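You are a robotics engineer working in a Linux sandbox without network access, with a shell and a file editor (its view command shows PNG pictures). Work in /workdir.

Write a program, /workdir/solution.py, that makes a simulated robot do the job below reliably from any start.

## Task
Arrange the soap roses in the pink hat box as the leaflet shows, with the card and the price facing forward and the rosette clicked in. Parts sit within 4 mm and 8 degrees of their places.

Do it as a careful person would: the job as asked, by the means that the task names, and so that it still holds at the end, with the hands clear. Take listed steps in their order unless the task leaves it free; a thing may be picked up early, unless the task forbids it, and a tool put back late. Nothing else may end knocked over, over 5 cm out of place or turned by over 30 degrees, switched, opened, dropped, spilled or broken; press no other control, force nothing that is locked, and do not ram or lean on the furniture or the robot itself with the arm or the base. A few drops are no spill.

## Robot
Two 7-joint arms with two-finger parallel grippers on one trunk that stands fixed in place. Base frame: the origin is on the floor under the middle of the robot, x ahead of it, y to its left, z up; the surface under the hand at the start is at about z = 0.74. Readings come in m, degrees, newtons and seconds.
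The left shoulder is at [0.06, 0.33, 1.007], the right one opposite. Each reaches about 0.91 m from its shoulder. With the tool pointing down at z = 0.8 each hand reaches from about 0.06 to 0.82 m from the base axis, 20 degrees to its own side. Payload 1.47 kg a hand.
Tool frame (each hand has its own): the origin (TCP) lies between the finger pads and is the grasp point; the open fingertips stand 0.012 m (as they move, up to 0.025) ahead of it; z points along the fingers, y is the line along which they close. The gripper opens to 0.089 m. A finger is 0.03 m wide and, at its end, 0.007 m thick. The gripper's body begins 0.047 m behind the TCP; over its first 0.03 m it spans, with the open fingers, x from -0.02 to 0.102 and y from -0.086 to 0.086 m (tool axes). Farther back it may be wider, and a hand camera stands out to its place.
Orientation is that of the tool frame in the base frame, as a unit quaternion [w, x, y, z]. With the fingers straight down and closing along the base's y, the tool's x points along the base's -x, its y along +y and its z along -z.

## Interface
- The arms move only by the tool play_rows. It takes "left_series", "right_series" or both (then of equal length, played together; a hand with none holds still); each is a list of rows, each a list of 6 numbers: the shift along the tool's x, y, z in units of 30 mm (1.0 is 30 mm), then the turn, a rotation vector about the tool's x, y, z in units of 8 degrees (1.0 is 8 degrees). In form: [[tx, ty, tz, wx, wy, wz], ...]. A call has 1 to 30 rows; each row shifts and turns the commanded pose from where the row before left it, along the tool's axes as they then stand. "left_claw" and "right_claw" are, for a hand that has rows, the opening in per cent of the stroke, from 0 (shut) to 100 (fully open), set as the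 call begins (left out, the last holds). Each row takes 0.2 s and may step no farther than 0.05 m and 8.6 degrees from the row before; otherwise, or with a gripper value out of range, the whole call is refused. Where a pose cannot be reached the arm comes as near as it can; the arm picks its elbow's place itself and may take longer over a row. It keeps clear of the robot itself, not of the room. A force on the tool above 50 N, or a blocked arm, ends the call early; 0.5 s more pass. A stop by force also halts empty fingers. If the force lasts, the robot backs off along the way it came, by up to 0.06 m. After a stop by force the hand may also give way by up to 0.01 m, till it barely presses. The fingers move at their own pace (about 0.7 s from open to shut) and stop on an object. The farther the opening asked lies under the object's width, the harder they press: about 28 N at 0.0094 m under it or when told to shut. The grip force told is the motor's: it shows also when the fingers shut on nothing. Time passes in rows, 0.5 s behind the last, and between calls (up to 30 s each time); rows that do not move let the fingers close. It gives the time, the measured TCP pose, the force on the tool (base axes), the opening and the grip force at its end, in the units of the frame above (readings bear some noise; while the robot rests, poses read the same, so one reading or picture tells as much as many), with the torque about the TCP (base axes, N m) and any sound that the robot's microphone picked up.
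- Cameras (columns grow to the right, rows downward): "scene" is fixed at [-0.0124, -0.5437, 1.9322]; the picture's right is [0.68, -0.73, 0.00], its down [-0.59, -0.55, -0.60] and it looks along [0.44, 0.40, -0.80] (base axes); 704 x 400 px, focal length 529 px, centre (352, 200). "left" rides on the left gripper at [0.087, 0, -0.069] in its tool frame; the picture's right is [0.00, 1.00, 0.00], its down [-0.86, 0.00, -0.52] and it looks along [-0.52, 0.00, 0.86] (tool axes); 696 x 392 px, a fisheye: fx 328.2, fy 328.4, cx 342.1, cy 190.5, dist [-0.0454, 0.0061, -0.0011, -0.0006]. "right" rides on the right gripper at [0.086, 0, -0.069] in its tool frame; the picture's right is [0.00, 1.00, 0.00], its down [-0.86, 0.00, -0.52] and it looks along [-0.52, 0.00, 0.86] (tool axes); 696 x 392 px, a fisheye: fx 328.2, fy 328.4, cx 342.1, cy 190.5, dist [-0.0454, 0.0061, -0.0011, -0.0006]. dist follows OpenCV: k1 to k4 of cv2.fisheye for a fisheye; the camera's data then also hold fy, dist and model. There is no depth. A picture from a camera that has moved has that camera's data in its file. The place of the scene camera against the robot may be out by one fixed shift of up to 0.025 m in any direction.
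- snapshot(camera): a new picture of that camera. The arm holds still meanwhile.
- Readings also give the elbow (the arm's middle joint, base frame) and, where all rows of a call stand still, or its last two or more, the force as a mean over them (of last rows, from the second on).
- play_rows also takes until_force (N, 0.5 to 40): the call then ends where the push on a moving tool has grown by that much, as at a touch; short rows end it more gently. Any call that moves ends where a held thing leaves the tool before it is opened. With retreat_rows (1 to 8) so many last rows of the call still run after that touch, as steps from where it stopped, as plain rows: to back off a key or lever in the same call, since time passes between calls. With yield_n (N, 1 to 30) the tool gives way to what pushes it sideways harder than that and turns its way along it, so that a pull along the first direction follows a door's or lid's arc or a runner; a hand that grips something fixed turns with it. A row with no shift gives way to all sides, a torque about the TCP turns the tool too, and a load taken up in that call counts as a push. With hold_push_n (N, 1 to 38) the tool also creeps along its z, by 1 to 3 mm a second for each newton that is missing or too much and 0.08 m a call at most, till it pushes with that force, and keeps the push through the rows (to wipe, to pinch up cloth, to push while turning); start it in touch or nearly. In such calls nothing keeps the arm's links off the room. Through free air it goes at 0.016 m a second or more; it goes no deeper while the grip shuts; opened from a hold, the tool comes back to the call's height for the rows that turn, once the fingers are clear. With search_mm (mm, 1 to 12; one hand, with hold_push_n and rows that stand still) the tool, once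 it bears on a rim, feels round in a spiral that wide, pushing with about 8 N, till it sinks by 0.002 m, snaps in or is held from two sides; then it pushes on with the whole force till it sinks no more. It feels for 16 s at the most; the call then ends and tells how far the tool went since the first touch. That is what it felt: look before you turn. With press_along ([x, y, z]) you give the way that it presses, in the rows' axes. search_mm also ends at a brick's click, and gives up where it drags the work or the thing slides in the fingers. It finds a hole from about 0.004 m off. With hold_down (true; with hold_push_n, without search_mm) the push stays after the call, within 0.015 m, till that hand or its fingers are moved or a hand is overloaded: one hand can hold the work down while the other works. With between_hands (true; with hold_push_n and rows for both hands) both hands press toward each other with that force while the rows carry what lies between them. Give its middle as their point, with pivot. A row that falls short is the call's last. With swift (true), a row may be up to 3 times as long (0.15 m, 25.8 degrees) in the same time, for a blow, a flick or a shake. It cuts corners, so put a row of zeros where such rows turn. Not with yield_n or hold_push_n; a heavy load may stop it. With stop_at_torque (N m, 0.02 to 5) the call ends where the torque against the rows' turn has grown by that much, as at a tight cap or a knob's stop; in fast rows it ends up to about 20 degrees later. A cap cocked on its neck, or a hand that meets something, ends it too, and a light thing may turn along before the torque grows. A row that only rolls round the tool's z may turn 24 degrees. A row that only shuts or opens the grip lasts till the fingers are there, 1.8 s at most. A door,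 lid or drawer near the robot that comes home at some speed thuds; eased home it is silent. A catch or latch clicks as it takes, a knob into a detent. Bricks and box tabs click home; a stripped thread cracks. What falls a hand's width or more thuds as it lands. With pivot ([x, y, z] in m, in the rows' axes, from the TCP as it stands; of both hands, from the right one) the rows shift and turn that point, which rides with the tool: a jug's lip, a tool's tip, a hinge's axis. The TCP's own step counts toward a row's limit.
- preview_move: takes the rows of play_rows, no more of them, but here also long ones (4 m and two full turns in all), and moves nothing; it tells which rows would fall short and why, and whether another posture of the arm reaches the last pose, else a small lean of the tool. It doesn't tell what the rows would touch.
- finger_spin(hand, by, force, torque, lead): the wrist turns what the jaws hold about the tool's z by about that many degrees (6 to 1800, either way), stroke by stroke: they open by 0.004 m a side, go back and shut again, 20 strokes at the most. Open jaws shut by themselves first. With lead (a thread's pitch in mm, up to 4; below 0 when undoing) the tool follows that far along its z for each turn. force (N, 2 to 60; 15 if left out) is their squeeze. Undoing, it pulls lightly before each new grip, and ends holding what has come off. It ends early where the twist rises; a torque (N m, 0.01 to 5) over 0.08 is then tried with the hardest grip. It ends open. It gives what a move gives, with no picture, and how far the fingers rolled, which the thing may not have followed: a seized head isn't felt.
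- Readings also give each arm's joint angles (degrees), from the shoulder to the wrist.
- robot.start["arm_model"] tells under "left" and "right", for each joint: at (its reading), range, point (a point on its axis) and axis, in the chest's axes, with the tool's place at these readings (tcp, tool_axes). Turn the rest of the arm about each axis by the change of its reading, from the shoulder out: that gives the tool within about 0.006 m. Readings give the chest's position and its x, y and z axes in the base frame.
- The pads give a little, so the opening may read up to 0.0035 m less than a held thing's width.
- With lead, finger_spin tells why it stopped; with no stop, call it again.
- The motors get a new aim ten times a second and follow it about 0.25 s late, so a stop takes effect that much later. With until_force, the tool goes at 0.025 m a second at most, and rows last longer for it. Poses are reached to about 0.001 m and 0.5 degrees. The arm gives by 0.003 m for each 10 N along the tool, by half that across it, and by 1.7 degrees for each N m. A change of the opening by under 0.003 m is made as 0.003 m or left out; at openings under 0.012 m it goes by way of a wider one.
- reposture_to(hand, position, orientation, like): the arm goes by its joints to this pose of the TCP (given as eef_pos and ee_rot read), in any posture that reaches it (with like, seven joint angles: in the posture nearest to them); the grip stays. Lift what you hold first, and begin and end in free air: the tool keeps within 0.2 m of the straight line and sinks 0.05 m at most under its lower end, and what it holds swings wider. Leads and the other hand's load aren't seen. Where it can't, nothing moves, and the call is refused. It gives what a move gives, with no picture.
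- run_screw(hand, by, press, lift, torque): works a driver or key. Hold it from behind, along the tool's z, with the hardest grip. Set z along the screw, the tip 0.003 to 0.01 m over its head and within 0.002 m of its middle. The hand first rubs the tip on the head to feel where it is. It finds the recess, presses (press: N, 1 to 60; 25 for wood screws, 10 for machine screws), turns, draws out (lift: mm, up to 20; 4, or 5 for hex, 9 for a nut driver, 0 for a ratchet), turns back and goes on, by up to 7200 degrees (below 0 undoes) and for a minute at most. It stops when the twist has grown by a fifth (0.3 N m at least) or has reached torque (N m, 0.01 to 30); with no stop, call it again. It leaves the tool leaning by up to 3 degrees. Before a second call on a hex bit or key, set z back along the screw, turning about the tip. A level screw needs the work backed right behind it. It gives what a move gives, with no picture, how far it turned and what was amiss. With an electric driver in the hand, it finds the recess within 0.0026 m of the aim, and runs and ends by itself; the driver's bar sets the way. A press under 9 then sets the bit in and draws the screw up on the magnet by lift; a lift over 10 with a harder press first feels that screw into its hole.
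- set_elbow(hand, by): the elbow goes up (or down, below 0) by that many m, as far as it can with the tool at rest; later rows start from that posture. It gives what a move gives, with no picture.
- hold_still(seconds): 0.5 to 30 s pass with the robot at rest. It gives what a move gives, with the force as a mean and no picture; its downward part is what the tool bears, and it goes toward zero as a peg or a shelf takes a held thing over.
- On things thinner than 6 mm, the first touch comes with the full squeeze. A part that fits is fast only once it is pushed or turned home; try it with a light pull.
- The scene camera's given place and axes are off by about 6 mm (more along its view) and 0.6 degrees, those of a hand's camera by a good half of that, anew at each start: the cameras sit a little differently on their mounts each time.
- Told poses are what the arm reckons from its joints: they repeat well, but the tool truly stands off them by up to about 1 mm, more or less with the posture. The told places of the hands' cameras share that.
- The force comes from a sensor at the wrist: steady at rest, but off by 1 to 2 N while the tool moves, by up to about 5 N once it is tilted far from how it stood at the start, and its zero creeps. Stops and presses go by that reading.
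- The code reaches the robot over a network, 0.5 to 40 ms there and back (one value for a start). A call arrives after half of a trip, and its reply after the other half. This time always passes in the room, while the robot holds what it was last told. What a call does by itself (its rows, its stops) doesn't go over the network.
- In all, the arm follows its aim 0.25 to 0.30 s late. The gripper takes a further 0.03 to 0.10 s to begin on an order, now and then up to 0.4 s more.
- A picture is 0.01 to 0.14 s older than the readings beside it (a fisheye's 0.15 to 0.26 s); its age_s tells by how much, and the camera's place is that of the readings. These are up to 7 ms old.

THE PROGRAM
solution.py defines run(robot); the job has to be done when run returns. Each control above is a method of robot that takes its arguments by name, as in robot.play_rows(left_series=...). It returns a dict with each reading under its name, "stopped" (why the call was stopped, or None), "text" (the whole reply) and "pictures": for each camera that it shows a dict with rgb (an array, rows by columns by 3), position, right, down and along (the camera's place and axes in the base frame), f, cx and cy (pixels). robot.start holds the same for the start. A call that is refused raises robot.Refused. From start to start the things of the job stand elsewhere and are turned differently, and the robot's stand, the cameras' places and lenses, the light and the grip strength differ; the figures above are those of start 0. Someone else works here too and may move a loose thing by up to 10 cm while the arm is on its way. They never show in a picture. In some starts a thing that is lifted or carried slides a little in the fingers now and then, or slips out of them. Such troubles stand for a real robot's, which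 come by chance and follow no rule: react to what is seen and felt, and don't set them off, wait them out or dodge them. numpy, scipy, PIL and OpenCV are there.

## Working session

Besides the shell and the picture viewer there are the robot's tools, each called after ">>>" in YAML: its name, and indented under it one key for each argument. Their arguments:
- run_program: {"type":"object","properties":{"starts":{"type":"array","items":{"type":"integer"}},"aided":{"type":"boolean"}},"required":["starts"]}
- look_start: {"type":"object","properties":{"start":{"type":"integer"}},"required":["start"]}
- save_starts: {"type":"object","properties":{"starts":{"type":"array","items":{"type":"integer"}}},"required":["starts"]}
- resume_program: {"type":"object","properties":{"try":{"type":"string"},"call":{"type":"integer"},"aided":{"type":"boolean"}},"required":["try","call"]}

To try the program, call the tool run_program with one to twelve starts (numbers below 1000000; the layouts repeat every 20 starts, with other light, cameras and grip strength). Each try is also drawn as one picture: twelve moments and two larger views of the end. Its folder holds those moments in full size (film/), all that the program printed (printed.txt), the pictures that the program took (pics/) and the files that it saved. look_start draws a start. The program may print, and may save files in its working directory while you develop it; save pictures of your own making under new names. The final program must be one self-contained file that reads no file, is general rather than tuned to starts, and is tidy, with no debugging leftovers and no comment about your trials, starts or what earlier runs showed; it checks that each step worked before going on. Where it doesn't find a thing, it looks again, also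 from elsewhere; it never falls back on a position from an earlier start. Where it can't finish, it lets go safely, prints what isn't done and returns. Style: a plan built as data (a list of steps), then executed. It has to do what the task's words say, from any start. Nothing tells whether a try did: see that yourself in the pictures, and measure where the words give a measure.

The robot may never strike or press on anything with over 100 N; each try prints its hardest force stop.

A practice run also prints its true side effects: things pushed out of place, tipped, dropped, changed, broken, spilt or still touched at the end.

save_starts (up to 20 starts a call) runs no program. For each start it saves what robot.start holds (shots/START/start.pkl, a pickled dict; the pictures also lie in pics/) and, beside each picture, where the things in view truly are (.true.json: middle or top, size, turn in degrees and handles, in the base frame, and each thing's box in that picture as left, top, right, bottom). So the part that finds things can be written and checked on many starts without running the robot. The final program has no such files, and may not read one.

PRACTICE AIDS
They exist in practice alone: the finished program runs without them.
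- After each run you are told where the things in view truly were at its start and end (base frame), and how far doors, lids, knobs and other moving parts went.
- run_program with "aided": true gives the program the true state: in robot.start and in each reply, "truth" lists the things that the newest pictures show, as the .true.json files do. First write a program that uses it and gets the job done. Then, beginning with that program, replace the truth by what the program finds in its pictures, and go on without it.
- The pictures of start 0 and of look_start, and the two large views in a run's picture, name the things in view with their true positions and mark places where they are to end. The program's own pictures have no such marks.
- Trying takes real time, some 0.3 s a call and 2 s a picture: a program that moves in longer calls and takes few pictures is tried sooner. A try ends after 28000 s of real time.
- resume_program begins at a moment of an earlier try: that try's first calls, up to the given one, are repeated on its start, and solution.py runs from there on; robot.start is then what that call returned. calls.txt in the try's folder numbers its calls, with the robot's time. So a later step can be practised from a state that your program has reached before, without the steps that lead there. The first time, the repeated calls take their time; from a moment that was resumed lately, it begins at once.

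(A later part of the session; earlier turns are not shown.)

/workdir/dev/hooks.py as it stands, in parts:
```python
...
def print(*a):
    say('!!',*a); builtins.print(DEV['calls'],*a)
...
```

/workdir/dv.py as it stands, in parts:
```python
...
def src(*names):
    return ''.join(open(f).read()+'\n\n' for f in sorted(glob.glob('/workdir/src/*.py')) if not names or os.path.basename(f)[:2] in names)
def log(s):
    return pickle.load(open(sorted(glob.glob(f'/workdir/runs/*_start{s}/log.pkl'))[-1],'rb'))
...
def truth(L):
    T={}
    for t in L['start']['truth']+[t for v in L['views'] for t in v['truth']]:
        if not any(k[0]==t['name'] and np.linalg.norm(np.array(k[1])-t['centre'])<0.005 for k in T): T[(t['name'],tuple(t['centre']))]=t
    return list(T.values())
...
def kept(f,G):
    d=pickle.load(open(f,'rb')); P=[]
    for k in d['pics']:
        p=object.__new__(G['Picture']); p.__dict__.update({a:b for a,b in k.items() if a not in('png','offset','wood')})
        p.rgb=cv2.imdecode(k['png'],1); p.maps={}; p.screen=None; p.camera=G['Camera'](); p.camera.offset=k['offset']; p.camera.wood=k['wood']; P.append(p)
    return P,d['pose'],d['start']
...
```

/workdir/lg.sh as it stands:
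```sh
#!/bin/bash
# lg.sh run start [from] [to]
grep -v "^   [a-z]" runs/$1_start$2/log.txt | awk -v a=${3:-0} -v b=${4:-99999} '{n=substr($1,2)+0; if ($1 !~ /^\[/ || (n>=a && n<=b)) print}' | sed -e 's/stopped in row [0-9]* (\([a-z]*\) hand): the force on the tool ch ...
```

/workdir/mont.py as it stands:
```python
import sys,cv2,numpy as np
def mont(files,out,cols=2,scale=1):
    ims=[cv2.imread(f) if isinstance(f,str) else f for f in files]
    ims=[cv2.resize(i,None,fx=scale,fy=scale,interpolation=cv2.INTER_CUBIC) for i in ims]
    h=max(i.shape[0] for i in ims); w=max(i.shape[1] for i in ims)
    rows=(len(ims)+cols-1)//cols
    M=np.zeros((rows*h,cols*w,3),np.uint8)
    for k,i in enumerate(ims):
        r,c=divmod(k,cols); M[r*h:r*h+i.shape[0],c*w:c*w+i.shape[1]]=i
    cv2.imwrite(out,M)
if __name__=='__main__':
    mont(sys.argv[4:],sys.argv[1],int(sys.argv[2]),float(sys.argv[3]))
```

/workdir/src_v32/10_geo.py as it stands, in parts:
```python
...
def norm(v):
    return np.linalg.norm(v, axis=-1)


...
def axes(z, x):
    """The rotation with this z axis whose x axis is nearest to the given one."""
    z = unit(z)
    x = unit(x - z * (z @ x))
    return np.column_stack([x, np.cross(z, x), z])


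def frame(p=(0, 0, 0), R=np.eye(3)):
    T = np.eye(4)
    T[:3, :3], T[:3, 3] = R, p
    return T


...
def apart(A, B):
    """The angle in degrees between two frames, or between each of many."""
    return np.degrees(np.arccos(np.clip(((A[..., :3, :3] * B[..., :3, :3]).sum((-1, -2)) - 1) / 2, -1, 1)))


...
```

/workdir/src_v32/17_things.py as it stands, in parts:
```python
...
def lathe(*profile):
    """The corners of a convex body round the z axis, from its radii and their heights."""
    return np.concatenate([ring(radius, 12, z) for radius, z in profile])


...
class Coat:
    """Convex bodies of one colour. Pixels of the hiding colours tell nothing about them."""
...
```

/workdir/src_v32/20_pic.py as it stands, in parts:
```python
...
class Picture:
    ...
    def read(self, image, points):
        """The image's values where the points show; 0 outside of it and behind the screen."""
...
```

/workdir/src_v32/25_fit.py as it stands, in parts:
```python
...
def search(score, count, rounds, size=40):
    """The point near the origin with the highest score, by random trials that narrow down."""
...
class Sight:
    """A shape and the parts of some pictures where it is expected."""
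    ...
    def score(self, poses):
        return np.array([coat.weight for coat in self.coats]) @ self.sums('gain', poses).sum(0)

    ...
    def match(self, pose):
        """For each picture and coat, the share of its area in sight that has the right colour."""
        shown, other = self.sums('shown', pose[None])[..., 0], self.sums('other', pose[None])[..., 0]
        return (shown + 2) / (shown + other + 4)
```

View /workdir/v/a.png

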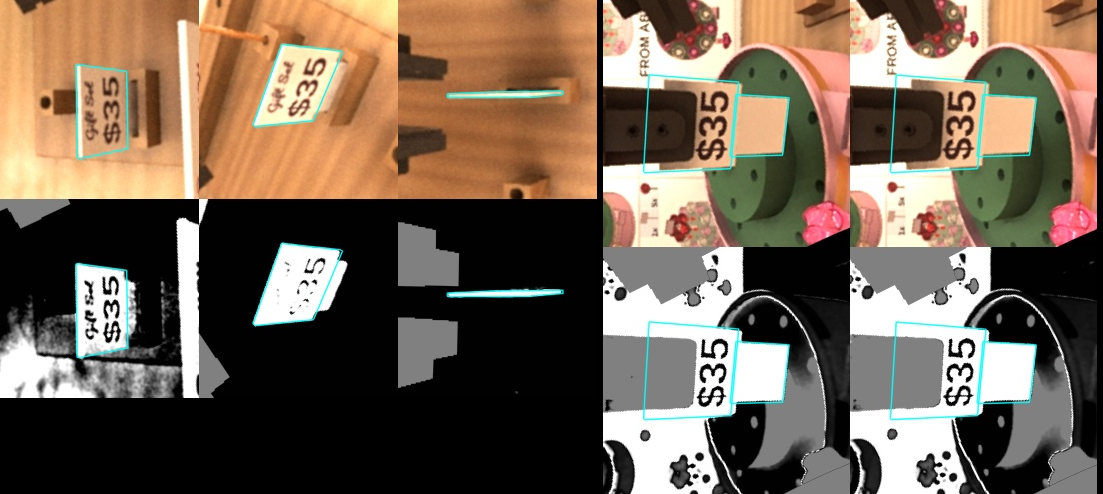

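```bash
cd /workdir; ./lg.sh 032 105 291 345 | cut -c1-200 | head -30; python - <<'E'
import cv2,numpy as np,glob,re
fs=[sorted(glob.glob(f'/workdir/runs/032_start{s}/fit_*_{n}.jpg'))[0] for s,n in ((105,9),(110,11),(104,8))]
print(fs)
ims=[cv2.imread(f) for f in fs]
h=max(i.shape[0] for i in ims)
cv2.imwrite('/workdir/v/a.png',np.hstack([np.pad(i,((0,h-i.shape[0]),(0,6),(0,0))) for i in ims]))
E
```

```text
[308 407s 487r] box (12, 0) [-0.3 -0.4 0.6] -0.06
[308 407s 487r] box (10, 0) [0.5 0.2 0.1] -0.06
[308 407s 487r] box (6, 0) [0.3 0.3 0.2] -0.01
[308 407s 488r] fit fit_0308_9.jpg white at [ 0.4797 -0.0649 0.9212] moved [ 0.1 -0.2 -1.5] [ 0.5 -0.1 -0.2] match [[0.88, 0.89]] true-est green foam riser [100.3 45.9 -82.2]
[310 414s 496r] stop: play_rows the force on the tool changed by as much None [0.6, -0.1, -0.2] [0.4, -0.4, -0.1]
[310 414s 496r] slide right 6 to [ 0.4789 -0.0643 0.8834] short 8.1 ang 0.2
[311 414s 496r] feel False f [ 0.3 -0.4 -0.3] h 28.5
[313 419s 504r] slide right 6 to [ 0.4815 -0.0643 0.8834] short 4.5 ang 0.5
[314 420s 505r] feel False f [-0.1 -0.3 -0.1] h 27.2
[316 425s 512r] slide right 6 to [ 0.4763 -0.0643 0.8834] short 1.8 ang 0.2
[317 426s 513r] feel False f [ 0.2 -0.3 -0.3] h 26.9
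[319 431s 519r] slide right 6 to [ 0.4802 -0.0621 0.8834] short 3.0 ang 0.4
[320 432s 520r] feel False f [-0.1 -0.2 0. ] h 27.2
[322 437s 526r] slide right 6 to [ 0.4776 -0.0666 0.8834] short 2.0 ang 0.2
[323 438s 527r] feel False f [ 0. -0.8 -0.8] h 26.3
[325 443s 533r] slide right 6 to [ 0.4776 -0.0621 0.8834] short 0.5 ang 0.3
[326 446s 538r] slide right 5.0 to [ 0.4776 -0.0621 0.8714] short 0.8 ang 0.3
[326 446s 538r] feel True f [ 0.1 -0.4 -0.3] h -2.8
[334 454s 546r] box (25, -1) [-1.4 -1. -0.3] -0.49
[334 454s 546r] fit fit_0334_10.jpg white at [ 0.4764 -0.0638 0.8494] moved [0.7 0.5 1.2] [ 0.5 0.7 -0.2] match [[0.92, 0.93]] true-est green foam riser [101.6 43.8 -10.4]
[334 454s 546r] shows price 2 True [ 0.4771 -0.0643 0.8506]
[334 454s 547r] PLAN rose cream [-0.08 0. ] (([0.638, 0.292, 0.789]), 'up', 'left', 'head', 0.056, (0.7))
[345 472s 561r] fit fit_0345_11.jpg cream at [0.6342 0.2918 0.7897] moved [-3.8 0.2 -0.7] [0.1 0.3 0. ] match [[0.9, 0.99]] true-est cream soap rose [-1.2 0.2 -0.7]
['/workdir/runs/032_start105/fit_0308_9.jpg', '/workdir/runs/032_start110/fit_0387_11.jpg', '/workdir/runs/032_start104/fit_0245_8.jpg']
```

View /workdir/v/a.png

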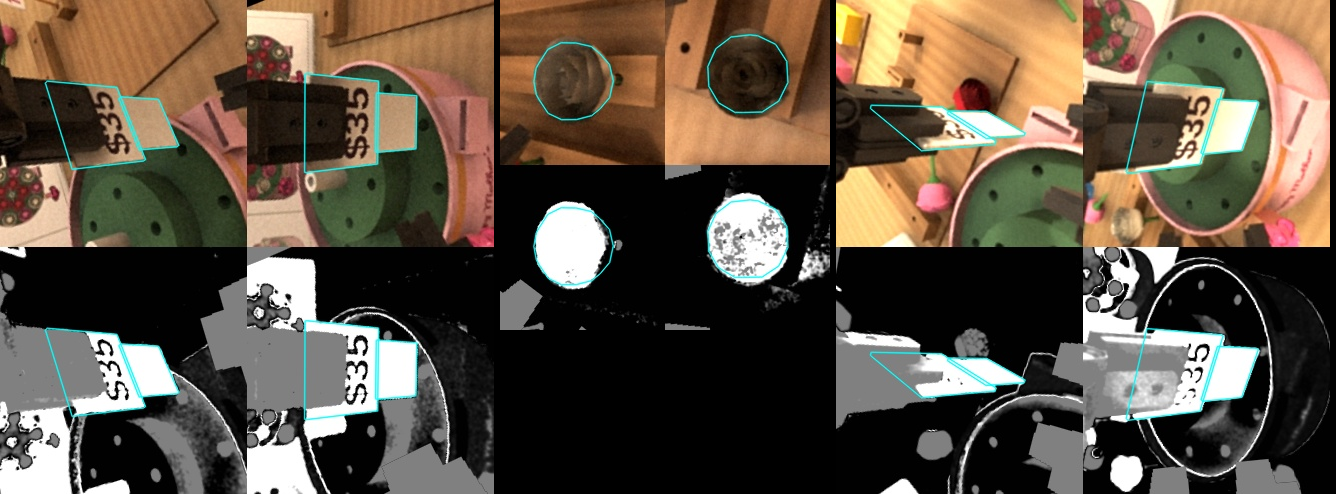

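View /workdir/runs/032_start111/film.png

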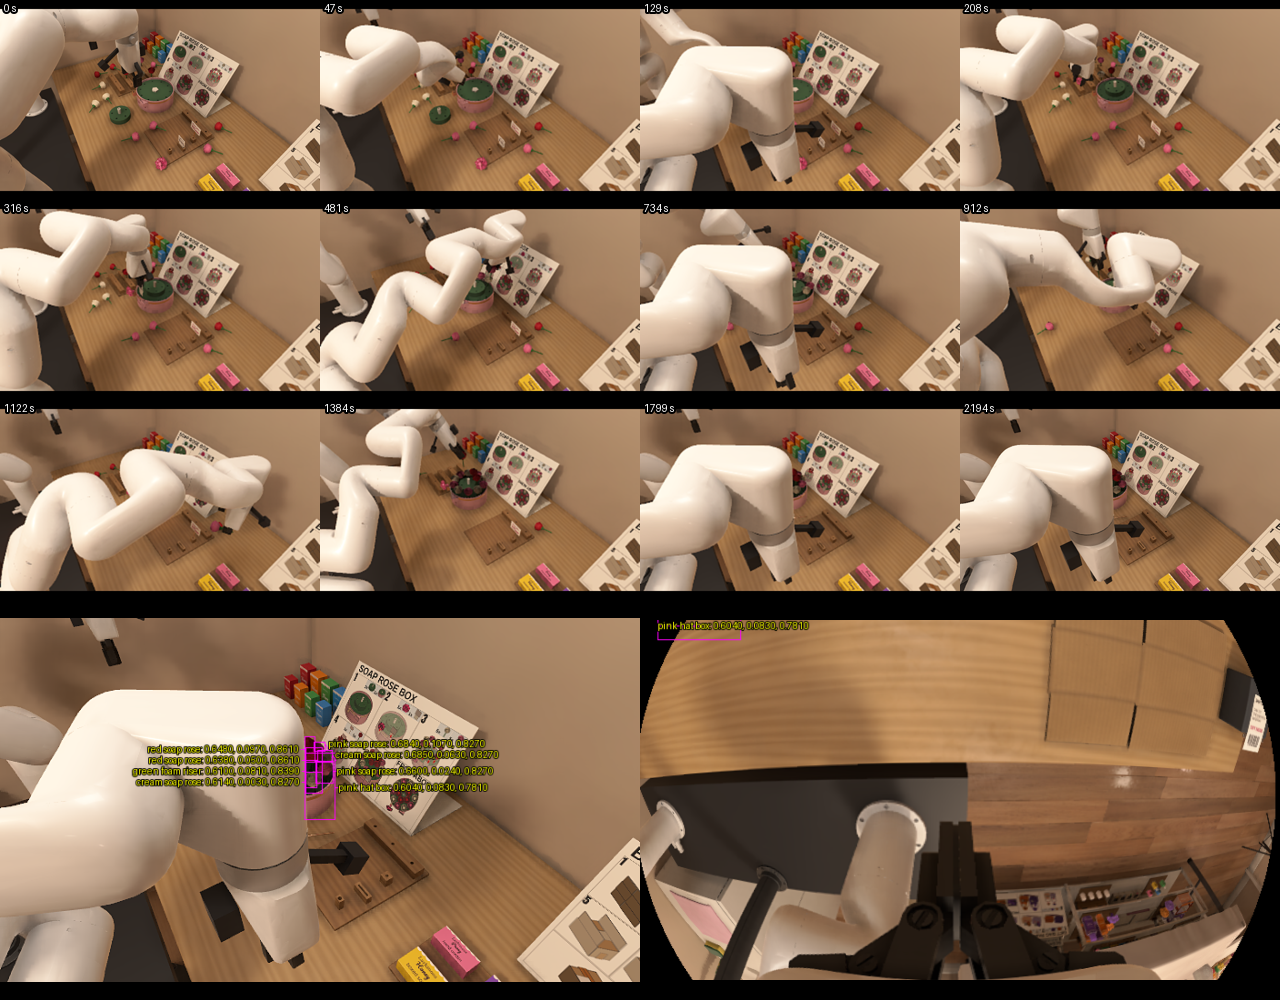

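```bash
cd /workdir; ./lg.sh 032 106 345 470 | grep -v "swing off\|REFUSED\| box (" | cut -c1-200 | head -30; ./lg.sh 032 106 440 462 | cut -c1-330 | head -12;  ./lg.sh 032 109 95 112 | cut -c1-200; ./lg.sh 032 103 540 580 | grep -v " box (" | cut -c1-220; ./lg.sh 032 105 455 470 | cut -c1-220
```

```text
[366 476s 573r] !! price in its pocket: the left arm found no free way
[375 488s 589r] TRACK True [ 0.3982 -0.0036 0.8101] 179.8
[397 518s 623r] !! price in its pocket: the left arm found no free way
[406 529s 637r] TRACK True [ 0.398 -0.0036 0.8097] 179.8
[428 559s 674r] !! price in its pocket: the left arm found no free way
[437 570s 689r] TRACK True [ 0.3979 -0.0036 0.8098] 179.8
[459 599s 725r] !! price in its pocket: the left arm found no free way
[459 599s 725r] SETDOWN right price
[463 601s 728r] !! cream rose in outer hole 6: the left arm found no free way
[463 601s 728r] SETDOWN right price
[467 602s 731r] !! pink rose in outer hole 7: the left arm found no free way
[467 602s 731r] SETDOWN right price
[449 589s 713r] REFUSED reposture_to it found no way there; nothing moved {'hand': 'left', 'position': [0.161, -0.018, 1.014], 'orientation': [0.409, -0.196, 0.878, -0.149], 'like': [116.298, -24.202, -11.315, 142.963, -56.617, 80.228, -27.834]} [126
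[455 597s 723r] REFUSED reposture_to it found no way there; nothing moved {'hand': 'left', 'position': [0.163, 0.064, 1.088], 'orientation': [-0.237, 0.82, -0.25, 0.457], 'like': [110.836, -26.917, 1.524, 137.831, -50.012, 105.874, 80.573]} [101.8, 5
[457 598s 724r] swing off left False [ -7. 17. -1. -3. -4. -14. 7.] elbow [-0.03 -0.08 0.01] q [104. -10. 0. 135. -54. 92. 88.]
[457 598s 725r] REFUSED reposture_to it found no way there; nothing moved {'hand': 'left', 'position': [0.161, 0.05, 1.091], 'orientation': [-0.233, 0.819, -0.248, 0.461], 'like': [108.12, -24.49, 3.402, 135.705, -50.394, 104.586, 80.343]} [103.7, -1
[459 599s 725r] swing off left False [ -4. 15. -3. -1. -4. -13. 8.] elbow [-0.02 -0.07 0.01] q [104. -10. 0. 135. -54. 92. 88.]
[459 599s 725r] !! price in its pocket: the left arm found no free way
[459 599s 725r] SETDOWN right price
[459 599s 726r] REFUSED reposture_to it found no way there; nothing moved {'hand': 'left', 'position': [0.161, 0.048, 1.092], 'orientation': [-0.233, 0.819, -0.248, 0.462], 'like': [108.093, -24.258, 3.471, 135.427, -50.436, 104.615, 80.352]} [103.7,
[461 600s 727r] swing off left False [ -4. 14. -3. -0. -3. -13. 8.] elbow [-0.02 -0.07 0.01] q [104. -10. 0. 135. -54. 92. 88.]
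[461 600s 727r] REFUSED reposture_to it found no way there; nothing moved {'hand': 'left', 'position': [0.161, 0.048, 1.092], 'orientation': [-0.233, 0.819, -0.248, 0.462], 'like': [108.093, -24.258, 3.471, 135.427, -50.436, 104.615, 80.352]} [103.7,
[107 150s 236r] claw left 0.009 0.0101
[109 152s 238r] !! riser on the key: the fingers missed the riser
[543 785s 835r] fit fit_0543_30.jpg pink at [0.5949 0.1103 0.8276] moved [ 1. 0.5 -0.7] [ 0. 0. -0.] match [[0.82]] true-est pink soap rose [ 1.1 -0.3 -0.6]
[543 785s 839r] PLAN rose pink [0.0247 0.076 ] (([0.6385, 0.4661, 0.7576]), 'lying', 'left', 'stem', 0.016, (2.0))
[550 795s 846r] fit fit_0550_31.jpg pink at [0.638 0.467 0.7593] moved [1.7 1. 0.3] [ 0.8 1.6 -0. ] match [[0.87, 0.81], [0.92, 0.89]] true-est pink soap rose [ 1. -1. -0.3]
[553 800s 849r] claw left 0.0 0.0048
[560 811s 861r] fit fit_0560_32.jpg pink at [0.4537 0.0728 0.9351] moved [-7.6 3.6 -6. ] [ 1.4 5.1 -0.1] match [[0.43]] true-est pink soap rose [ -3.7 -11.8 -12.1]
[560 811s 861r] !! pink rose in outer hole 3: the pink rose is not where it was expected
[568 820s 871r] TRACK True [0.6356 0.0404 0.81 ] -168.3
[576 832s 883r] fit fit_0576_33.jpg pink at [0.4537 0.0722 0.9354] moved [-7.1 3.3 -5.9] [ 1.3 5.2 -0.1] match [[0.43]] true-est pink soap rose [ -4.7 -12.2 -12.4]
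[576 832s 883r] !! pink rose in outer hole 1: the pink rose is not where it was expected
[576 832s 883r] SETDOWN left pink rose
[458 640s 728r] box (5, 0) [-0.5 -0.2 -0.4] -0.38
[458 640s 728r] fit fit_0458_20.jpg pink at [ 0.6388 -0.0689 0.826 ] moved [2. 0.7 0.9] [-0. 0. 0.] match [[0.77]] true-est pink soap rose [-0.8 1.9 1. ]
[458 640s 730r] PLAN rose cream [-0.0247 -0.076 ] (([ 0.3915, -0.0199, 0.7624]), 'lying', 'right', 'stem', 0.016, (2.2))
[469 658s 742r] fit fit_0469_21.jpg cream at [ 0.3845 -0.0221 0.7517] moved [-10.9 7.1 -0.8] [13.3 21.3 0. ] match [[0.86, 0.01], [0.68, 0.0]] true-est cream soap rose [-81.5 -29.9 1.3]
[469 658s 742r] !! cream rose in outer hole 8: the cream rose is not where it was expected
```

```bash
cd /workdir; ./lg.sh 032 112 385 520 | grep -v " box (" | cut -c1-220 | head -30;  ./lg.sh 032 112 825 860 | grep -v " box (" | cut -c1-220; ./lg.sh 032 110 120 200 | grep -v " box (" | cut -c1-220 | head -20; grep -c REFUSED runs/032_*/log.txt | tr '\n' ' '; grep -c "feel False" runs/032_*/log.txt | tr '\n' ' '
```

```text
[385 528s 604r] claw left 0.033 0.0392
[390 535s 610r] stop: reposture_to the held thing left the tool; the comman thud [0.2, -0.2, -0.8] [0.1, 0.5, -0.9]
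[390 535s 610r] !! pink rose in outer hole 5: the pink rose slipped out of the fingers
[430 574s 645r] TRACK True [0.6054 0.0734 0.8096] -178.8
[430 574s 663r] STOCK 
[430 574s 664r] wall 0.6860000000000002
[430 574s 665r] PLAN rose cream [-0.0247 -0.076 ] (([0.498, 0.32 , 0.789]), 'up', 'left', 'head', 0.056, (0.4))
[441 607s 687r] fit fit_0441_18.jpg cream at [0.5002 0.322 0.7897] moved [ 2.2 -2. -0.7] [-0.3 0. 0. ] match [[0.73, 0.92]] true-est cream soap rose [-1.2 2. -0.7]
[444 612s 692r] claw left 0.033 0.0392
[461 635s 718r] fit fit_0461_19.jpg stem at [0.6263 0.1502 0.9263] moved [-1.4 -1.2 -0.1] [ 0.8 -2.4 -0. ] match [[0.78, 0.84]] true-est cream soap rose [-0.3 1.8 -0.3]
[463 642s 725r] slide left 6 to [0.6288 0.152 0.8912] short 0.4 ang 0.3
[464 644s 728r] slide left 5.0 to [0.6288 0.152 0.8842] short 0.3 ang 0.3
[464 644s 728r] feel True f [-0.2 -0.2 -0.5] h 10.0
[468 647s 732r] fit fit_0468_20.jpg cream at [0.629 0.1501 0.8274] moved [-0.3 -0.1 -0.5] [-0. 0. 0.] match [[0.97]] true-est cream soap rose [ 0. 1.9 -0.4]
[468 647s 734r] PLAN rose cream [-0.0247 0.076 ] (([0.7782, 0.3545, 0.7595]), 'lying', 'left', 'stem', 0.016, (2.4))
[476 659s 744r] fit fit_0476_21.jpg cream at [0.7785 0.3549 0.7595] moved [ 0. 0.1 -0.5] [-1.1 -0.9 0. ] match [[0.88, 0.93], [0.86, 0.7]] true-est cream soap rose [-0.5 2.1 -0.5]
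[479 664s 748r] claw left 0.0 0.0048
[486 674s 760r] fit fit_0486_22.jpg cream at [0.4538 0.0728 0.9349] moved [-7. 3.5 -4.5] [ 1.2 5. -0.1] match [[0.54]] true-est cream soap rose [ -2.8 -3.8 -13.9]
[491 682s 768r] stop: play_rows the force on the tool changed by as much None [-0.3, 0.1, -0.6] [0.0, -0.2, 0.3]
[491 682s 768r] slide right 4 to [0.4547 0.0269 0.9472] short 11.7 ang 0.4
[492 683s 769r] stop: play_rows the force on the tool changed by as much None [-0.1, 0.3, -0.3] [-0.2, -0.2, 0.5]
[492 683s 769r] slide right 4 to [0.4547 0.0269 0.9472] short 9.1 ang 0.1
[493 684s 770r] !! cream rose in outer hole 4: the fingers met something at the cream rose
[501 693s 779r] TRACK True [0.6048 0.0735 0.8096] -179.2
[509 706s 793r] fit fit_0509_23.jpg cream at [0.3852 0.0716 0.9374] moved [-9.3 -0.4 -5.2] [-0.2 6.3 0.1] match [[0.66]] true-est cream soap rose [-5.2 1.4 -6.4]
[514 715s 800r] !! cream rose in outer hole 10: the fingers missed the cream rose
[514 715s 800r] SETDOWN left cream rose
[832 1179s 1278r] fit fit_0832_44.jpg cream at [0.3841 0.4391 0.7609] moved [ 0.8 -0.9 -2.2] [-1. 3.9 -0. ] match [[0.76, 0.92], [0.6, 0.91]] true-est cream soap rose [ 0.9 0.9 -1.9]
[835 1184s 1281r] claw left 0.0 0.0048
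[842 1195s 1295r] fit fit_0842_45.jpg cream at [0.3886 0.073 0.9349] moved [-8.4 2.5 -2.4] [ 0.9 6.2 -0. ] match [[0.18]] true-est cream soap rose [ -8.6 -13. -22.9]
[842 1195s 1295r] !! cream rose in outer hole 4: the cream rose is not where it was expected
[850 1203s 1305r] TRACK True [0.6042 0.0731 0.8097] -179.6
[858 1217s 1320r] fit fit_0858_46.jpg cream at [0.3886 0.0736 0.9352] moved [-8.1 2.4 -2.4] [0.8 6.1 0.1] match [[0.18]] true-est cream soap rose [ -8.6 -12.6 -23.2]
[858 1217s 1320r] !! cream rose in outer hole 10: the cream rose is not where it was expected
[858 1217s 1320r] SETDOWN left cream rose
[126 170s 258r] shows riser 2 True [0.6205 0.0148 0.838 ]
[126 170s 259r] PLAN rosette [ 0.1048 -0.0397] (([ 0.7882, -0.2136, 0.7734]), 'lying', 'right', 'post', 0.046, (8.6))
[135 184s 270r] !! rosette in its socket: the right hand has no room to grip the rosette
[175 226s 309r] TRACK True [0.6205 0.0141 0.8086] -176.0
[175 226s 328r] STOCK 
[175 226s 328r] wall 0.6380000000000001
[175 226s 328r] PLAN rosette [ 0.1048 -0.0397] (([ 0.7886, -0.213 , 0.773 ]), 'lying', 'right', 'edge', 0.06, (14.5))
[187 258s 352r] fit fit_0187_1.jpg satin at [ 0.7905 -0.2127 0.7735] moved [ 0.2 -0.2 0.2] [1.1 1.5 0.4] match [[0.88, 0.95, 0.95], [0.95, 0.96, 0.96]] true-est pink soap rose [-113.5 -153.3 -14.5]
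[190 264s 356r] claw right 0.024 0.0307
[191 265s 358r] SETDOWN right rosette
[194 273s 367r] stop: play_rows the force on the tool changed by as much None [-0.2, 0.0, -0.2] [0.3, -0.3, -0.3]
[194 273s 367r] slide right 4 to [ 0.3967 -0.1575 0.7732] short 2.7 ang 0.2
[196 276s 369r] !! rosette in its socket: the rosette lay badly and was moved to a free spot
runs/032_start103/log.txt:0 runs/032_start104/log.txt:0 runs/032_start105/log.txt:3 runs/032_start106/log.txt:86 runs/032_start107/log.txt:4 runs/032_start108/log.txt:2 runs/032_start109/log.txt:0 runs/032_start110/log.txt:6 runs/032_start111/log.txt:4 runs/032_start112/log.txt:4 runs/032_start103/log.txt:5 runs/032_start104/log.txt:0 runs/032_start105/log.txt:7 runs/032_start106/log.txt:0 runs/032_start107/log.txt:2 runs/032_start108/log.txt:2 runs/032_start109/log.txt:4 runs/032_start110/log.txt:0 runs/032_start111/log.txt:0 runs/032_start112/log.txt:0 
```

```bash
cd /workdir; cat dv.py | head -60; python - <<'E'
import cv2,numpy as np,glob,re
fs=['032_start103/fit_0560_32','032_start112/fit_0486_22','032_start112/fit_0509_23','032_start112/fit_0842_45','032_start105/fit_0469_21']
ims=[cv2.imread(f'/workdir/runs/{f}.jpg') for f in fs]
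h=max(i.shape[0] for i in ims)
cv2.imwrite('/workdir/v/a.png',np.hstack([np.pad(i,((0,h-i.shape[0]),(0,6),(0,0))) for i in ims]))
E
```

```text
import pickle,glob,cv2,numpy as np,os
from mont import mont
np.set_printoptions(precision=4,suppress=True,linewidth=200)
def src(*names):
    return ''.join(open(f).read()+'\n\n' for f in sorted(glob.glob('/workdir/src/*.py')) if not names or os.path.basename(f)[:2] in names)
def log(s):
    return pickle.load(open(sorted(glob.glob(f'/workdir/runs/*_start{s}/log.pkl'))[-1],'rb'))
def bgr(rgb): return np.ascontiguousarray(rgb[:,:,::-1])
def truth(L):
    T={}
    for t in L['start']['truth']+[t for v in L['views'] for t in v['truth']]:
        if not any(k[0]==t['name'] and np.linalg.norm(np.array(k[1])-t['centre'])<0.005 for k in T): T[(t['name'],tuple(t['centre']))]=t
    return list(T.values())
def pics(L,G,tags=('survey','cal')):
    cams={h:G['Camera']() for h in ('left','right')}
    P=[]
    for v in L['views']:
        if v['tag'] in tags:
            p=G['Picture'](v['pic'],cams[v['hand']],v['reading'][v['hand']+'_grip_width']); p.hand=v['hand']; p.tag=v['tag']; p.reading=v['reading']; P.append(p)
    for h in cams: G['learn_wood'](cams[h],[p for p in P if p.hand==h and p.tag=='survey'])
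    return P,cams

COL=dict(wood=(40,60,80),stem=(0,255,0),foam=(0,110,0),cream=(255,255,255),pink=(255,0,255),red=(0,0,255),box=(200,150,200))
def classes(p):
    o=sum(p.map(k)[...,None]*np.array(c) for k,c in COL.items())+(1-p.seen)[...,None]*(bgr(p.rgb)*1.5+[60,0,0])
    return np.clip(o,0,255).astype(np.uint8)
def calibrated(s,G,tags=('survey','cal')):
    L=log(s); P,cams=pics(L,G,tags); e,box,ris=pickle.load(open('/workdir/cal.pkl','rb'))[s]
    for h,c in cams.items(): c.error=e[h]; c.offset=G['nudged'](np.eye(4),e[h])
    return L,P,box,ris
def overlay(S,pose,scale=1):
    out=[]
    for p in S.patches:
        im=bgr(p.picture.read(p.picture.rgb,p.points)); g=np.clip(p.gain[0]*127+128,0,255).astype(np.uint8)
        for im in (np.clip(im*1.3,0,255).astype(np.uint8),cv2.cvtColor(g,cv2.COLOR_GRAY2BGR)):
            im=cv2.resize(im,None,fx=scale,fy=scale,interpolation=cv2.INTER_CUBIC)
            for coat,col in list(zip(S.coats,((255,255,0),(0,255,255),(255,0,0))))[::-1]:
                for b in coat.bodies:
                    cv2.polylines(im,[cv2.convexHull(np.round(((p.project(pose[None],b)[0]+.5)*scale-.5)*16).astype(np.int32))],True,col,1,cv2.LINE_AA,4)
            out.append(im)
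    return out
def kept(f,G):
    d=pickle.load(open(f,'rb')); P=[]
    for k in d['pics']:
        p=object.__new__(G['Picture']); p.__dict__.update({a:b for a,b in k.items() if a not in('png','offset','wood')})
        p.rgb=cv2.imdecode(k['png'],1); p.maps={}; p.screen=None; p.camera=G['Camera'](); p.camera.offset=k['offset']; p.camera.wood=k['wood']; P.append(p)
    return P,d['pose'],d['start']
def sheet(rows,name='v/a.png'):
    rows=[np.hstack([cv2.copyMakeBorder(i,0,max(j.shape[0] for j in r)-i.shape[0],0,0,0) for i in r]) for r in rows]
    w=max(r.shape[1] for r in rows); cv2.imwrite(name,np.vstack([cv2.copyMakeBorder(r,0,0,0,w-r.shape[1],0) for r in rows]))
def shot(f,G,cam,opening=0.04):
    import json
    d=json.load(open(f[:-4]+'.json')); d['rgb']=bgr(cv2.imread(f)); return G['Picture'](d,cam,opening)
```

View /workdir/v/a.png

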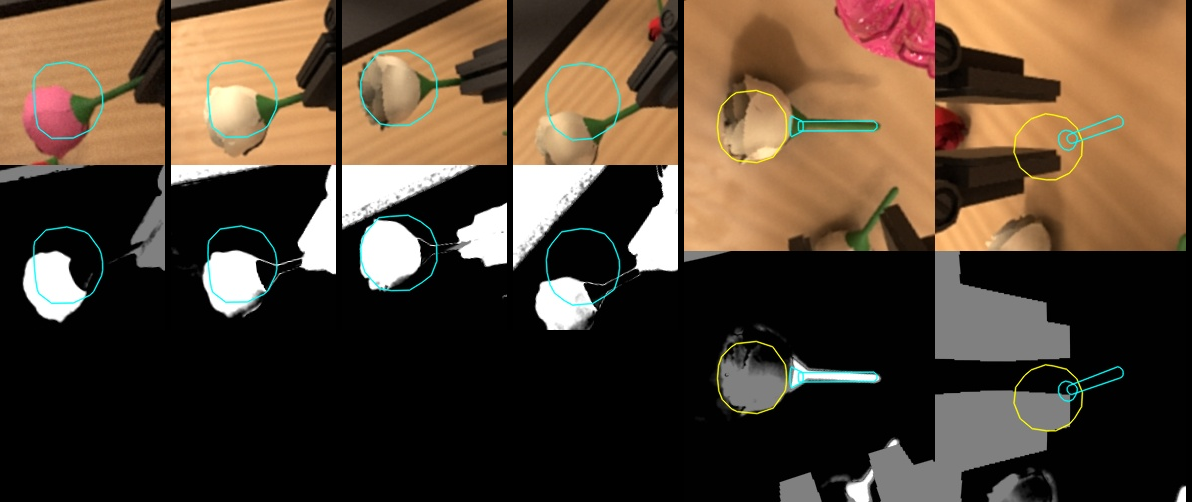

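```bash
cd /workdir; cat src/10_geo.py | sed -n 1,95p; cat > t21.py <<'E'
from dv import *
import json,re,sys
exec(src())
def cases(pat='runs/032_*'):
    for d in sorted(glob.glob(pat)):
        T={}
        for l in open(d+'/truth.txt'):
            c,t,tr=json.loads(l); T[c]=tr
        L=open(d+'/log.txt').read().split('\n')
        for l in L:
            m=re.search(r'fit (fit_(\d+)_\d+)\.jpg (\w+) at \[\s*(\S+)\s+(\S+)\s+(\S+?)\s*\]',l)
            if m: yield d,m.group(1),m.group(3),np.array([float(m.group(k)) for k in (4,5,6)]),T.get(int(m.group(2)),[]),l
if __name__=='__main__':
    E=[]
    for d,f,col,at,tr,l in cases():
        if col in('pink','cream','red') and at[2]>.9:
            P,pose,start=kept(f'{d}/{f}.pkl',globals())
            t=min(tr,key=lambda t:norm(np.array(t['centre'])-at)); c=np.array(t['centre'])
            if norm(c-at)>.05: continue
            about=start@frame([0,0,.022],axes(-X,Z))
            S=Sight([Coat('stem',STEM,1.0,(col,)),Coat(col,HEAD,.15,('stem',))],P,start,margin=.035)
            n=S.fit(start,HELD_SLACK['stem'],about); w=S.fit(start,np.array(HELD_SLACK['stem'])*[4,1,4,1,7,1],about)
            sc=S.score(np.array([n,w]))
            e=[norm(c-p[:3,3])*1000 for p in (start,pose,n,w)]; E.append(e+[sc[1]-sc[0]])
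            if max(e)>5: print(d[5:],f,col,np.round(e,1),'gain %.0f'%(sc[1]-sc[0]),S.match(n).round(2),S.match(w).round(2),'%.0f'%apart(w,start))
    E=np.array(E); print(len(E),np.median(E,0),np.percentile(E,90,axis=0))
E
time python t21.py
```

```text
import itertools
from collections import Counter
from contextlib import contextmanager, suppress
from copy import copy
from dataclasses import dataclass, replace
from functools import cache, cached_property

import cv2
import numpy as np
from numpy.linalg import inv as inverse
from scipy import ndimage
from scipy.optimize import least_squares
from scipy.spatial.distance import cdist
from scipy.spatial.transform import Rotation

X, Y, Z = np.eye(3)


# ---------------------------------------------------------------- geometry

def norm(v):
    return np.linalg.norm(v, axis=-1)


def unit(v):
    v = np.asarray(v, float)
    return v / (norm(v)[..., None] + 1e-12)


def heading(degrees):
    a = np.radians(degrees)
    return np.stack([np.cos(a), np.sin(a), np.zeros_like(a)], -1)


def azimuth(v):
    return np.degrees(np.arctan2(v[..., 1], v[..., 0]))


def wrap(degrees, period=360):
    return (degrees + period / 2) % period - period / 2


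def angle(a, b):
    return np.degrees(np.arccos(np.clip((unit(a) * unit(b)).sum(-1), -1, 1)))


def turn(axis, degrees):
    return Rotation.from_rotvec(unit(axis) * np.radians(degrees)).as_matrix()


def axes(z, x):
    """The rotation with this z axis whose x axis is nearest to the given one."""
    z = unit(z)
    x = unit(x - z * (z @ x))
    return np.column_stack([x, np.cross(z, x), z])


def frame(p=(0, 0, 0), R=np.eye(3)):
    T = np.eye(4)
    T[:3, :3], T[:3, 3] = R, p
    return T


def carry(T, points):
    """Points given in the frame T (or in each of many frames), in the outer frame."""
    points = np.asarray(points, float)
    if T.ndim == 2:
        return points @ T[:3, :3].T + T[:3, 3]
    return points @ np.swapaxes(T[:, :3, :3], 1, 2) + T[:, None, :3, 3]


def shifted(T, by):
    T = T.copy()
    T[..., :3, 3] += by
    return T


def nudged(T, x):
    """T shifted by x[:3] and turned by the rotation vector x[3:], both in its own axes."""
    return T @ frame(x[:3], Rotation.from_rotvec(x[3:6]).as_matrix())


def apart(A, B):
    """The angle in degrees between two frames, or between each of many."""
    return np.degrees(np.arccos(np.clip(((A[..., :3, :3] * B[..., :3, :3]).sum((-1, -2)) - 1) / 2, -1, 1)))


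def spins(count):
    return np.array([frame(R=turn(Z, 360 * k / count)) for k in range(count)])


def ring(radius, count, z=0.0, first=0.0):
    return radius * heading(first + np.arange(count) * 360 / count) + z * Z


032_start103 fit_0560_32 pink [26.4 17.3 17.9  2.5] gain 239 [[0.5  0.42]] [[0.73 0.87]] 48
032_start103 fit_0576_33 pink [26.4 18.  18.5  2.3] gain 235 [[0.49 0.42]] [[0.72 0.86]] 47Traceback (most recent call last):
  File "/workdir/t21.py", line 18, in <module>
    t=min(tr,key=lambda t:norm(np.array(t['centre'])-at)); c=np.array(t['centre'])
ValueError: min() iterable argument is empty

real	0m1.135s
user	0m1.164s
sys	0m0.103s
```

```bash
cd /workdir; sed -i "s/if col in('pink','cream','red') and at\[2\]>.9:/if col in('pink','cream','red') and at[2]>.9 and tr:/" t21.py; time python t21.py
```

```text
032_start103 fit_0560_32 pink [26.4 17.3 17.9  2.5] gain 239 [[0.5  0.42]] [[0.73 0.87]] 48
032_start103 fit_0576_33 pink [26.4 18.  18.5  2.3] gain 235 [[0.49 0.42]] [[0.72 0.86]] 47
032_start104 fit_0897_59 red [1.  0.8 2.2 8.4] gain 25 [[0.17 0.93]] [[0.16 0.95]] 13
032_start105 fit_0991_58 red [1.5 0.4 1.1 6. ] gain 12 [[0.19 0.93]] [[0.25 0.95]] 7
032_start110 fit_0649_33 pink [2.6 1.9 1.3 5.3] gain 7 [[0.3  0.88]] [[0.26 0.89]] 12
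032_start111 fit_0448_25 cream [ 1.3  6.2  1.3 40.6] gain 139 [[0.89 0.85]] [[0.5 1. ]] 33
032_start111 fit_0571_31 pink [2.4 2.5 3.5 5.6] gain 6 [[0.34 0.91]] [[0.36 0.9 ]] 4
032_start112 fit_0486_22 cream [21.6 14.7 11.3  4.7] gain 93 [[0.64 0.71]] [[0.86 0.86]] 33
032_start112 fit_0509_23 cream [15.6  8.4  6.6  3.8] gain 48 [[0.76 0.73]] [[0.81 0.89]] 29
032_start112 fit_0790_41 pink [1.1 2.  2.3 6.6] gain 20 [[0.08 0.92]] [[0.28 0.92]] 11
032_start112 fit_0842_45 cream [36.  27.7 39.3 82.9] gain 469 [[0.48 0.14]] [[0.5 1. ]] 56
032_start112 fit_0858_46 cream [35.6 27.8 38.6 83.6] gain 471 [[0.44 0.13]] [[0.5 1. ]] 54
95 [1.7803 1.6102 2.1421 2.8881 2.5581] [ 3.6343  3.1325  3.5002  4.6305 21.6337]
real	0m13.885s
user	0m13.542s
sys	0m0.492s
```

```bash
cd /workdir; cat > t22.py <<'E'
from t21 import *
C=[]
for d,f,col,at,tr,l in cases():
    if col in('pink','cream','red') and at[2]>.9 and tr:
        t=min(tr,key=lambda t:norm(np.array(t['centre'])-at)); c=np.array(t['centre'])
        if norm(c-at)<.05: C.append((d,f,col,c,kept(f'{d}/{f}.pkl',globals())))
HALO=[(b+.024*Z)*1.41-.024*Z for b in HEAD]
CAL=[STEM[1],lathe((.0025,0),(.0025,.006))]
for wt,ws,slack in ((.15,0,[.006,.0015,.003,.02,.25,.02]),(.15,1,[.006,.0015,.003,.02,.25,.02]),(.15,1,[.004,.001,.002,.02,.15,.02]),(.1,1,[.005,.001,.002,.01,.25,.01])):
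    E=[]; M=[]
    for d,f,col,c,(P,pose,start) in C:
        about=start@frame([0,0,.022],axes(-X,Z))
        S=Sight([Coat('stem',CAL,ws,(col,)),Coat(col,HEAD,2*wt,('stem',)),Coat(col,HALO,-wt,('stem',))],P,start,margin=.04)
        w=S.fit(start,slack,about); E.append(norm(c-w[:3,3])*1000); M.append(S.match(w)[0])
        if E[-1]>5: print('  ',d[5:],f,col,round(norm(c-start[:3,3])*1000,1),round(E[-1],1),S.match(w).round(2),'%.0f'%apart(w,start))
    print(wt,ws,slack,np.median(E),np.percentile(E,90),max(E),np.min(M,0))
E
time python t22.py
```

```text
   032_start103 fit_0560_32 pink 26.4 8.3 [[0.47 0.84 0.41]] 33
   032_start103 fit_0576_33 pink 26.4 8.9 [[0.44 0.84 0.41]] 33
   032_start103 fit_1089_66 red 1.7 7.1 [[0.46 0.9  0.49]] 4
   032_start104 fit_0493_28 pink 3.3 6.7 [[0.5  0.88 0.48]] 4
   032_start104 fit_0652_40 cream 0.2 7.5 [[0.5  0.93 0.58]] 4
   032_start104 fit_0897_59 red 1.0 6.2 [[0.33 0.89 0.47]] 3
   032_start105 fit_0791_43 pink 2.1 8.2 [[0.41 0.92 0.55]] 3
   032_start105 fit_0991_58 red 1.5 5.6 [[0.42 0.89 0.48]] 3
   032_start108 fit_0506_29 pink 3.2 8.4 [[0.41 0.94 0.53]] 3
   032_start108 fit_0613_37 cream 2.3 8.0 [[0.4  0.91 0.55]] 4
   032_start109 fit_0512_25 cream 1.6 8.4 [[0.5  0.92 0.55]] 3
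   032_start109 fit_0960_59 red 1.4 7.7 [[0.37 0.92 0.51]] 2
   032_start110 fit_0465_18 pink 2.6 5.4 [[0.32 0.83 0.44]] 3
   032_start110 fit_0548_25 cream 1.0 5.2 [[0.71 0.84 0.46]] 5
   032_start110 fit_0649_33 pink 2.6 5.2 [[0.36 0.84 0.45]] 4
   032_start110 fit_1143_65 red 1.1 9.1 [[0.47 0.87 0.46]] 5
   032_start111 fit_0388_21 cream 2.0 5.0 [[0.82 0.88 0.52]] 8
   032_start111 fit_0780_47 pink 1.3 5.6 [[0.37 0.85 0.48]] 4
   032_start112 fit_0486_22 cream 21.6 8.0 [[0.62 0.84 0.42]] 31
   032_start112 fit_0509_23 cream 15.6 10.9 [[0.54 0.72 0.38]] 13
   032_start112 fit_0790_41 pink 1.1 8.3 [[0.5  0.87 0.46]] 5
   032_start112 fit_0842_45 cream 36.0 53.8 [[0.5  0.83 0.58]] 22
   032_start112 fit_0858_46 cream 35.6 18.0 [[0.06 0.64 0.33]] 45
0.15 0 [0.006, 0.0015, 0.003, 0.02, 0.25, 0.02] 3.007633981749874 8.142004300218113 53.82799793303819 [0.0615 0.6395 0.3275]
   032_start103 fit_0560_32 pink 26.4 5.8 [[0.88 0.83 0.43]] 43
   032_start103 fit_0576_33 pink 26.4 6.1 [[0.86 0.83 0.43]] 44
   032_start103 fit_1089_66 red 1.7 7.2 [[0.5  0.9  0.49]] 4
   032_start104 fit_0493_28 pink 3.3 7.2 [[0.5  0.87 0.48]] 4
   032_start104 fit_0652_40 cream 0.2 7.7 [[0.5  0.93 0.58]] 3
   032_start104 fit_0897_59 red 1.0 6.4 [[0.34 0.89 0.47]] 3
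   032_start105 fit_0791_43 pink 2.1 7.5 [[0.43 0.92 0.55]] 3
   032_start105 fit_0991_58 red 1.5 6.7 [[0.5  0.88 0.47]] 4
   032_start108 fit_0506_29 pink 3.2 9.0 [[0.47 0.93 0.52]] 4
   032_start108 fit_0613_37 cream 2.3 7.6 [[0.41 0.91 0.55]] 5
   032_start109 fit_0512_25 cream 1.6 8.5 [[0.5  0.92 0.55]] 3
   032_start109 fit_0960_59 red 1.4 7.9 [[0.48 0.92 0.51]] 4
   032_start110 fit_0465_18 pink 2.6 7.1 [[0.47 0.82 0.44]] 2
   032_start110 fit_0649_33 pink 2.6 6.9 [[0.45 0.82 0.43]] 5
   032_start110 fit_0702_37 cream 1.4 5.3 [[0.79 0.89 0.48]] 1
   032_start110 fit_1143_65 red 1.1 8.8 [[0.5  0.87 0.47]] 5
   032_start111 fit_0388_21 cream 2.0 5.6 [[0.88 0.89 0.53]] 4
   032_start112 fit_0486_22 cream 21.6 6.1 [[0.88 0.82 0.43]] 34
   032_start112 fit_0509_23 cream 15.6 5.8 [[0.73 0.78 0.42]] 17
   032_start112 fit_0790_41 pink 1.1 7.5 [[0.5  0.87 0.47]] 4
   032_start112 fit_0842_45 cream 36.0 53.7 [[0.5  0.83 0.58]] 23
   032_start112 fit_0858_46 cream 35.6 53.3 [[0.5  0.83 0.58]] 23
0.15 1 [0.006, 0.0015, 0.003, 0.02, 0.25, 0.02] 3.0954324665085364 7.399545450917859 53.67749488130042 [0.3387 0.7762 0.4129]
   032_start103 fit_0560_32 pink 26.4 5.6 [[0.76 0.84 0.43]] 39
   032_start103 fit_0576_33 pink 26.4 6.1 [[0.8  0.82 0.42]] 39
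   032_start103 fit_1089_66 red 1.7 5.6 [[0.5  0.92 0.5 ]] 3
   032_start104 fit_0493_28 pink 3.3 5.3 [[0.5  0.89 0.49]] 3
   032_start104 fit_0652_40 cream 0.2 5.4 [[0.5  0.94 0.59]] 3
   032_start105 fit_0791_43 pink 2.1 5.6 [[0.43 0.94 0.57]] 2
   032_start108 fit_0506_29 pink 3.2 6.3 [[0.46 0.95 0.54]] 3
   032_start108 fit_0613_37 cream 2.3 6.2 [[0.43 0.92 0.56]] 3
   032_start109 fit_0512_25 cream 1.6 6.0 [[0.5  0.94 0.56]] 4
   032_start109 fit_0960_59 red 1.4 6.2 [[0.4  0.93 0.52]] 3
   032_start110 fit_1143_65 red 1.1 6.4 [[0.5  0.89 0.48]] 4
   032_start112 fit_0486_22 cream 21.6 6.3 [[0.83 0.82 0.42]] 32
   032_start112 fit_0509_23 cream 15.6 8.4 [[0.72 0.75 0.41]] 17
   032_start112 fit_0790_41 pink 1.1 6.1 [[0.5  0.88 0.47]] 4
   032_start112 fit_0842_45 cream 36.0 52.0 [[0.5  0.78 0.56]] 24
   032_start112 fit_0858_46 cream 35.6 51.8 [[0.5  0.78 0.56]] 25
0.15 1 [0.004, 0.001, 0.002, 0.02, 0.15, 0.02] 2.6340615793084896 6.070657555038684 52.01109901657555 [0.3151 0.752  0.4095]
   032_start103 fit_0560_32 pink 26.4 5.3 [[0.87 0.84 0.44]] 44
   032_start103 fit_0576_33 pink 26.4 6.0 [[0.86 0.83 0.43]] 44
   032_start108 fit_0613_37 cream 2.3 5.8 [[0.44 0.92 0.56]] 3
   032_start109 fit_0512_25 cream 1.6 5.4 [[0.5  0.94 0.56]] 2
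   032_start109 fit_0960_59 red 1.4 5.3 [[0.41 0.94 0.52]] 3
   032_start110 fit_0649_33 pink 2.6 5.0 [[0.46 0.84 0.45]] 4
   032_start110 fit_1143_65 red 1.1 5.9 [[0.5  0.89 0.48]] 4
   032_start112 fit_0486_22 cream 21.6 5.4 [[0.87 0.83 0.44]] 38
   032_start112 fit_0509_23 cream 15.6 8.8 [[0.75 0.77 0.43]] 22
   032_start112 fit_0790_41 pink 1.1 5.7 [[0.5  0.89 0.48]] 4
   032_start112 fit_0842_45 cream 36.0 52.9 [[0.5  0.8  0.58]] 22
   032_start112 fit_0858_46 cream 35.6 52.3 [[0.5  0.8  0.57]] 22
0.1 1 [0.005, 0.001, 0.002, 0.01, 0.25, 0.01] 2.433087082216211 5.301937981120583 52.867290003234785 [0.3224 0.7671 0.4172]
real	0m42.165s
user	0m41.457s
sys	0m0.887s
```

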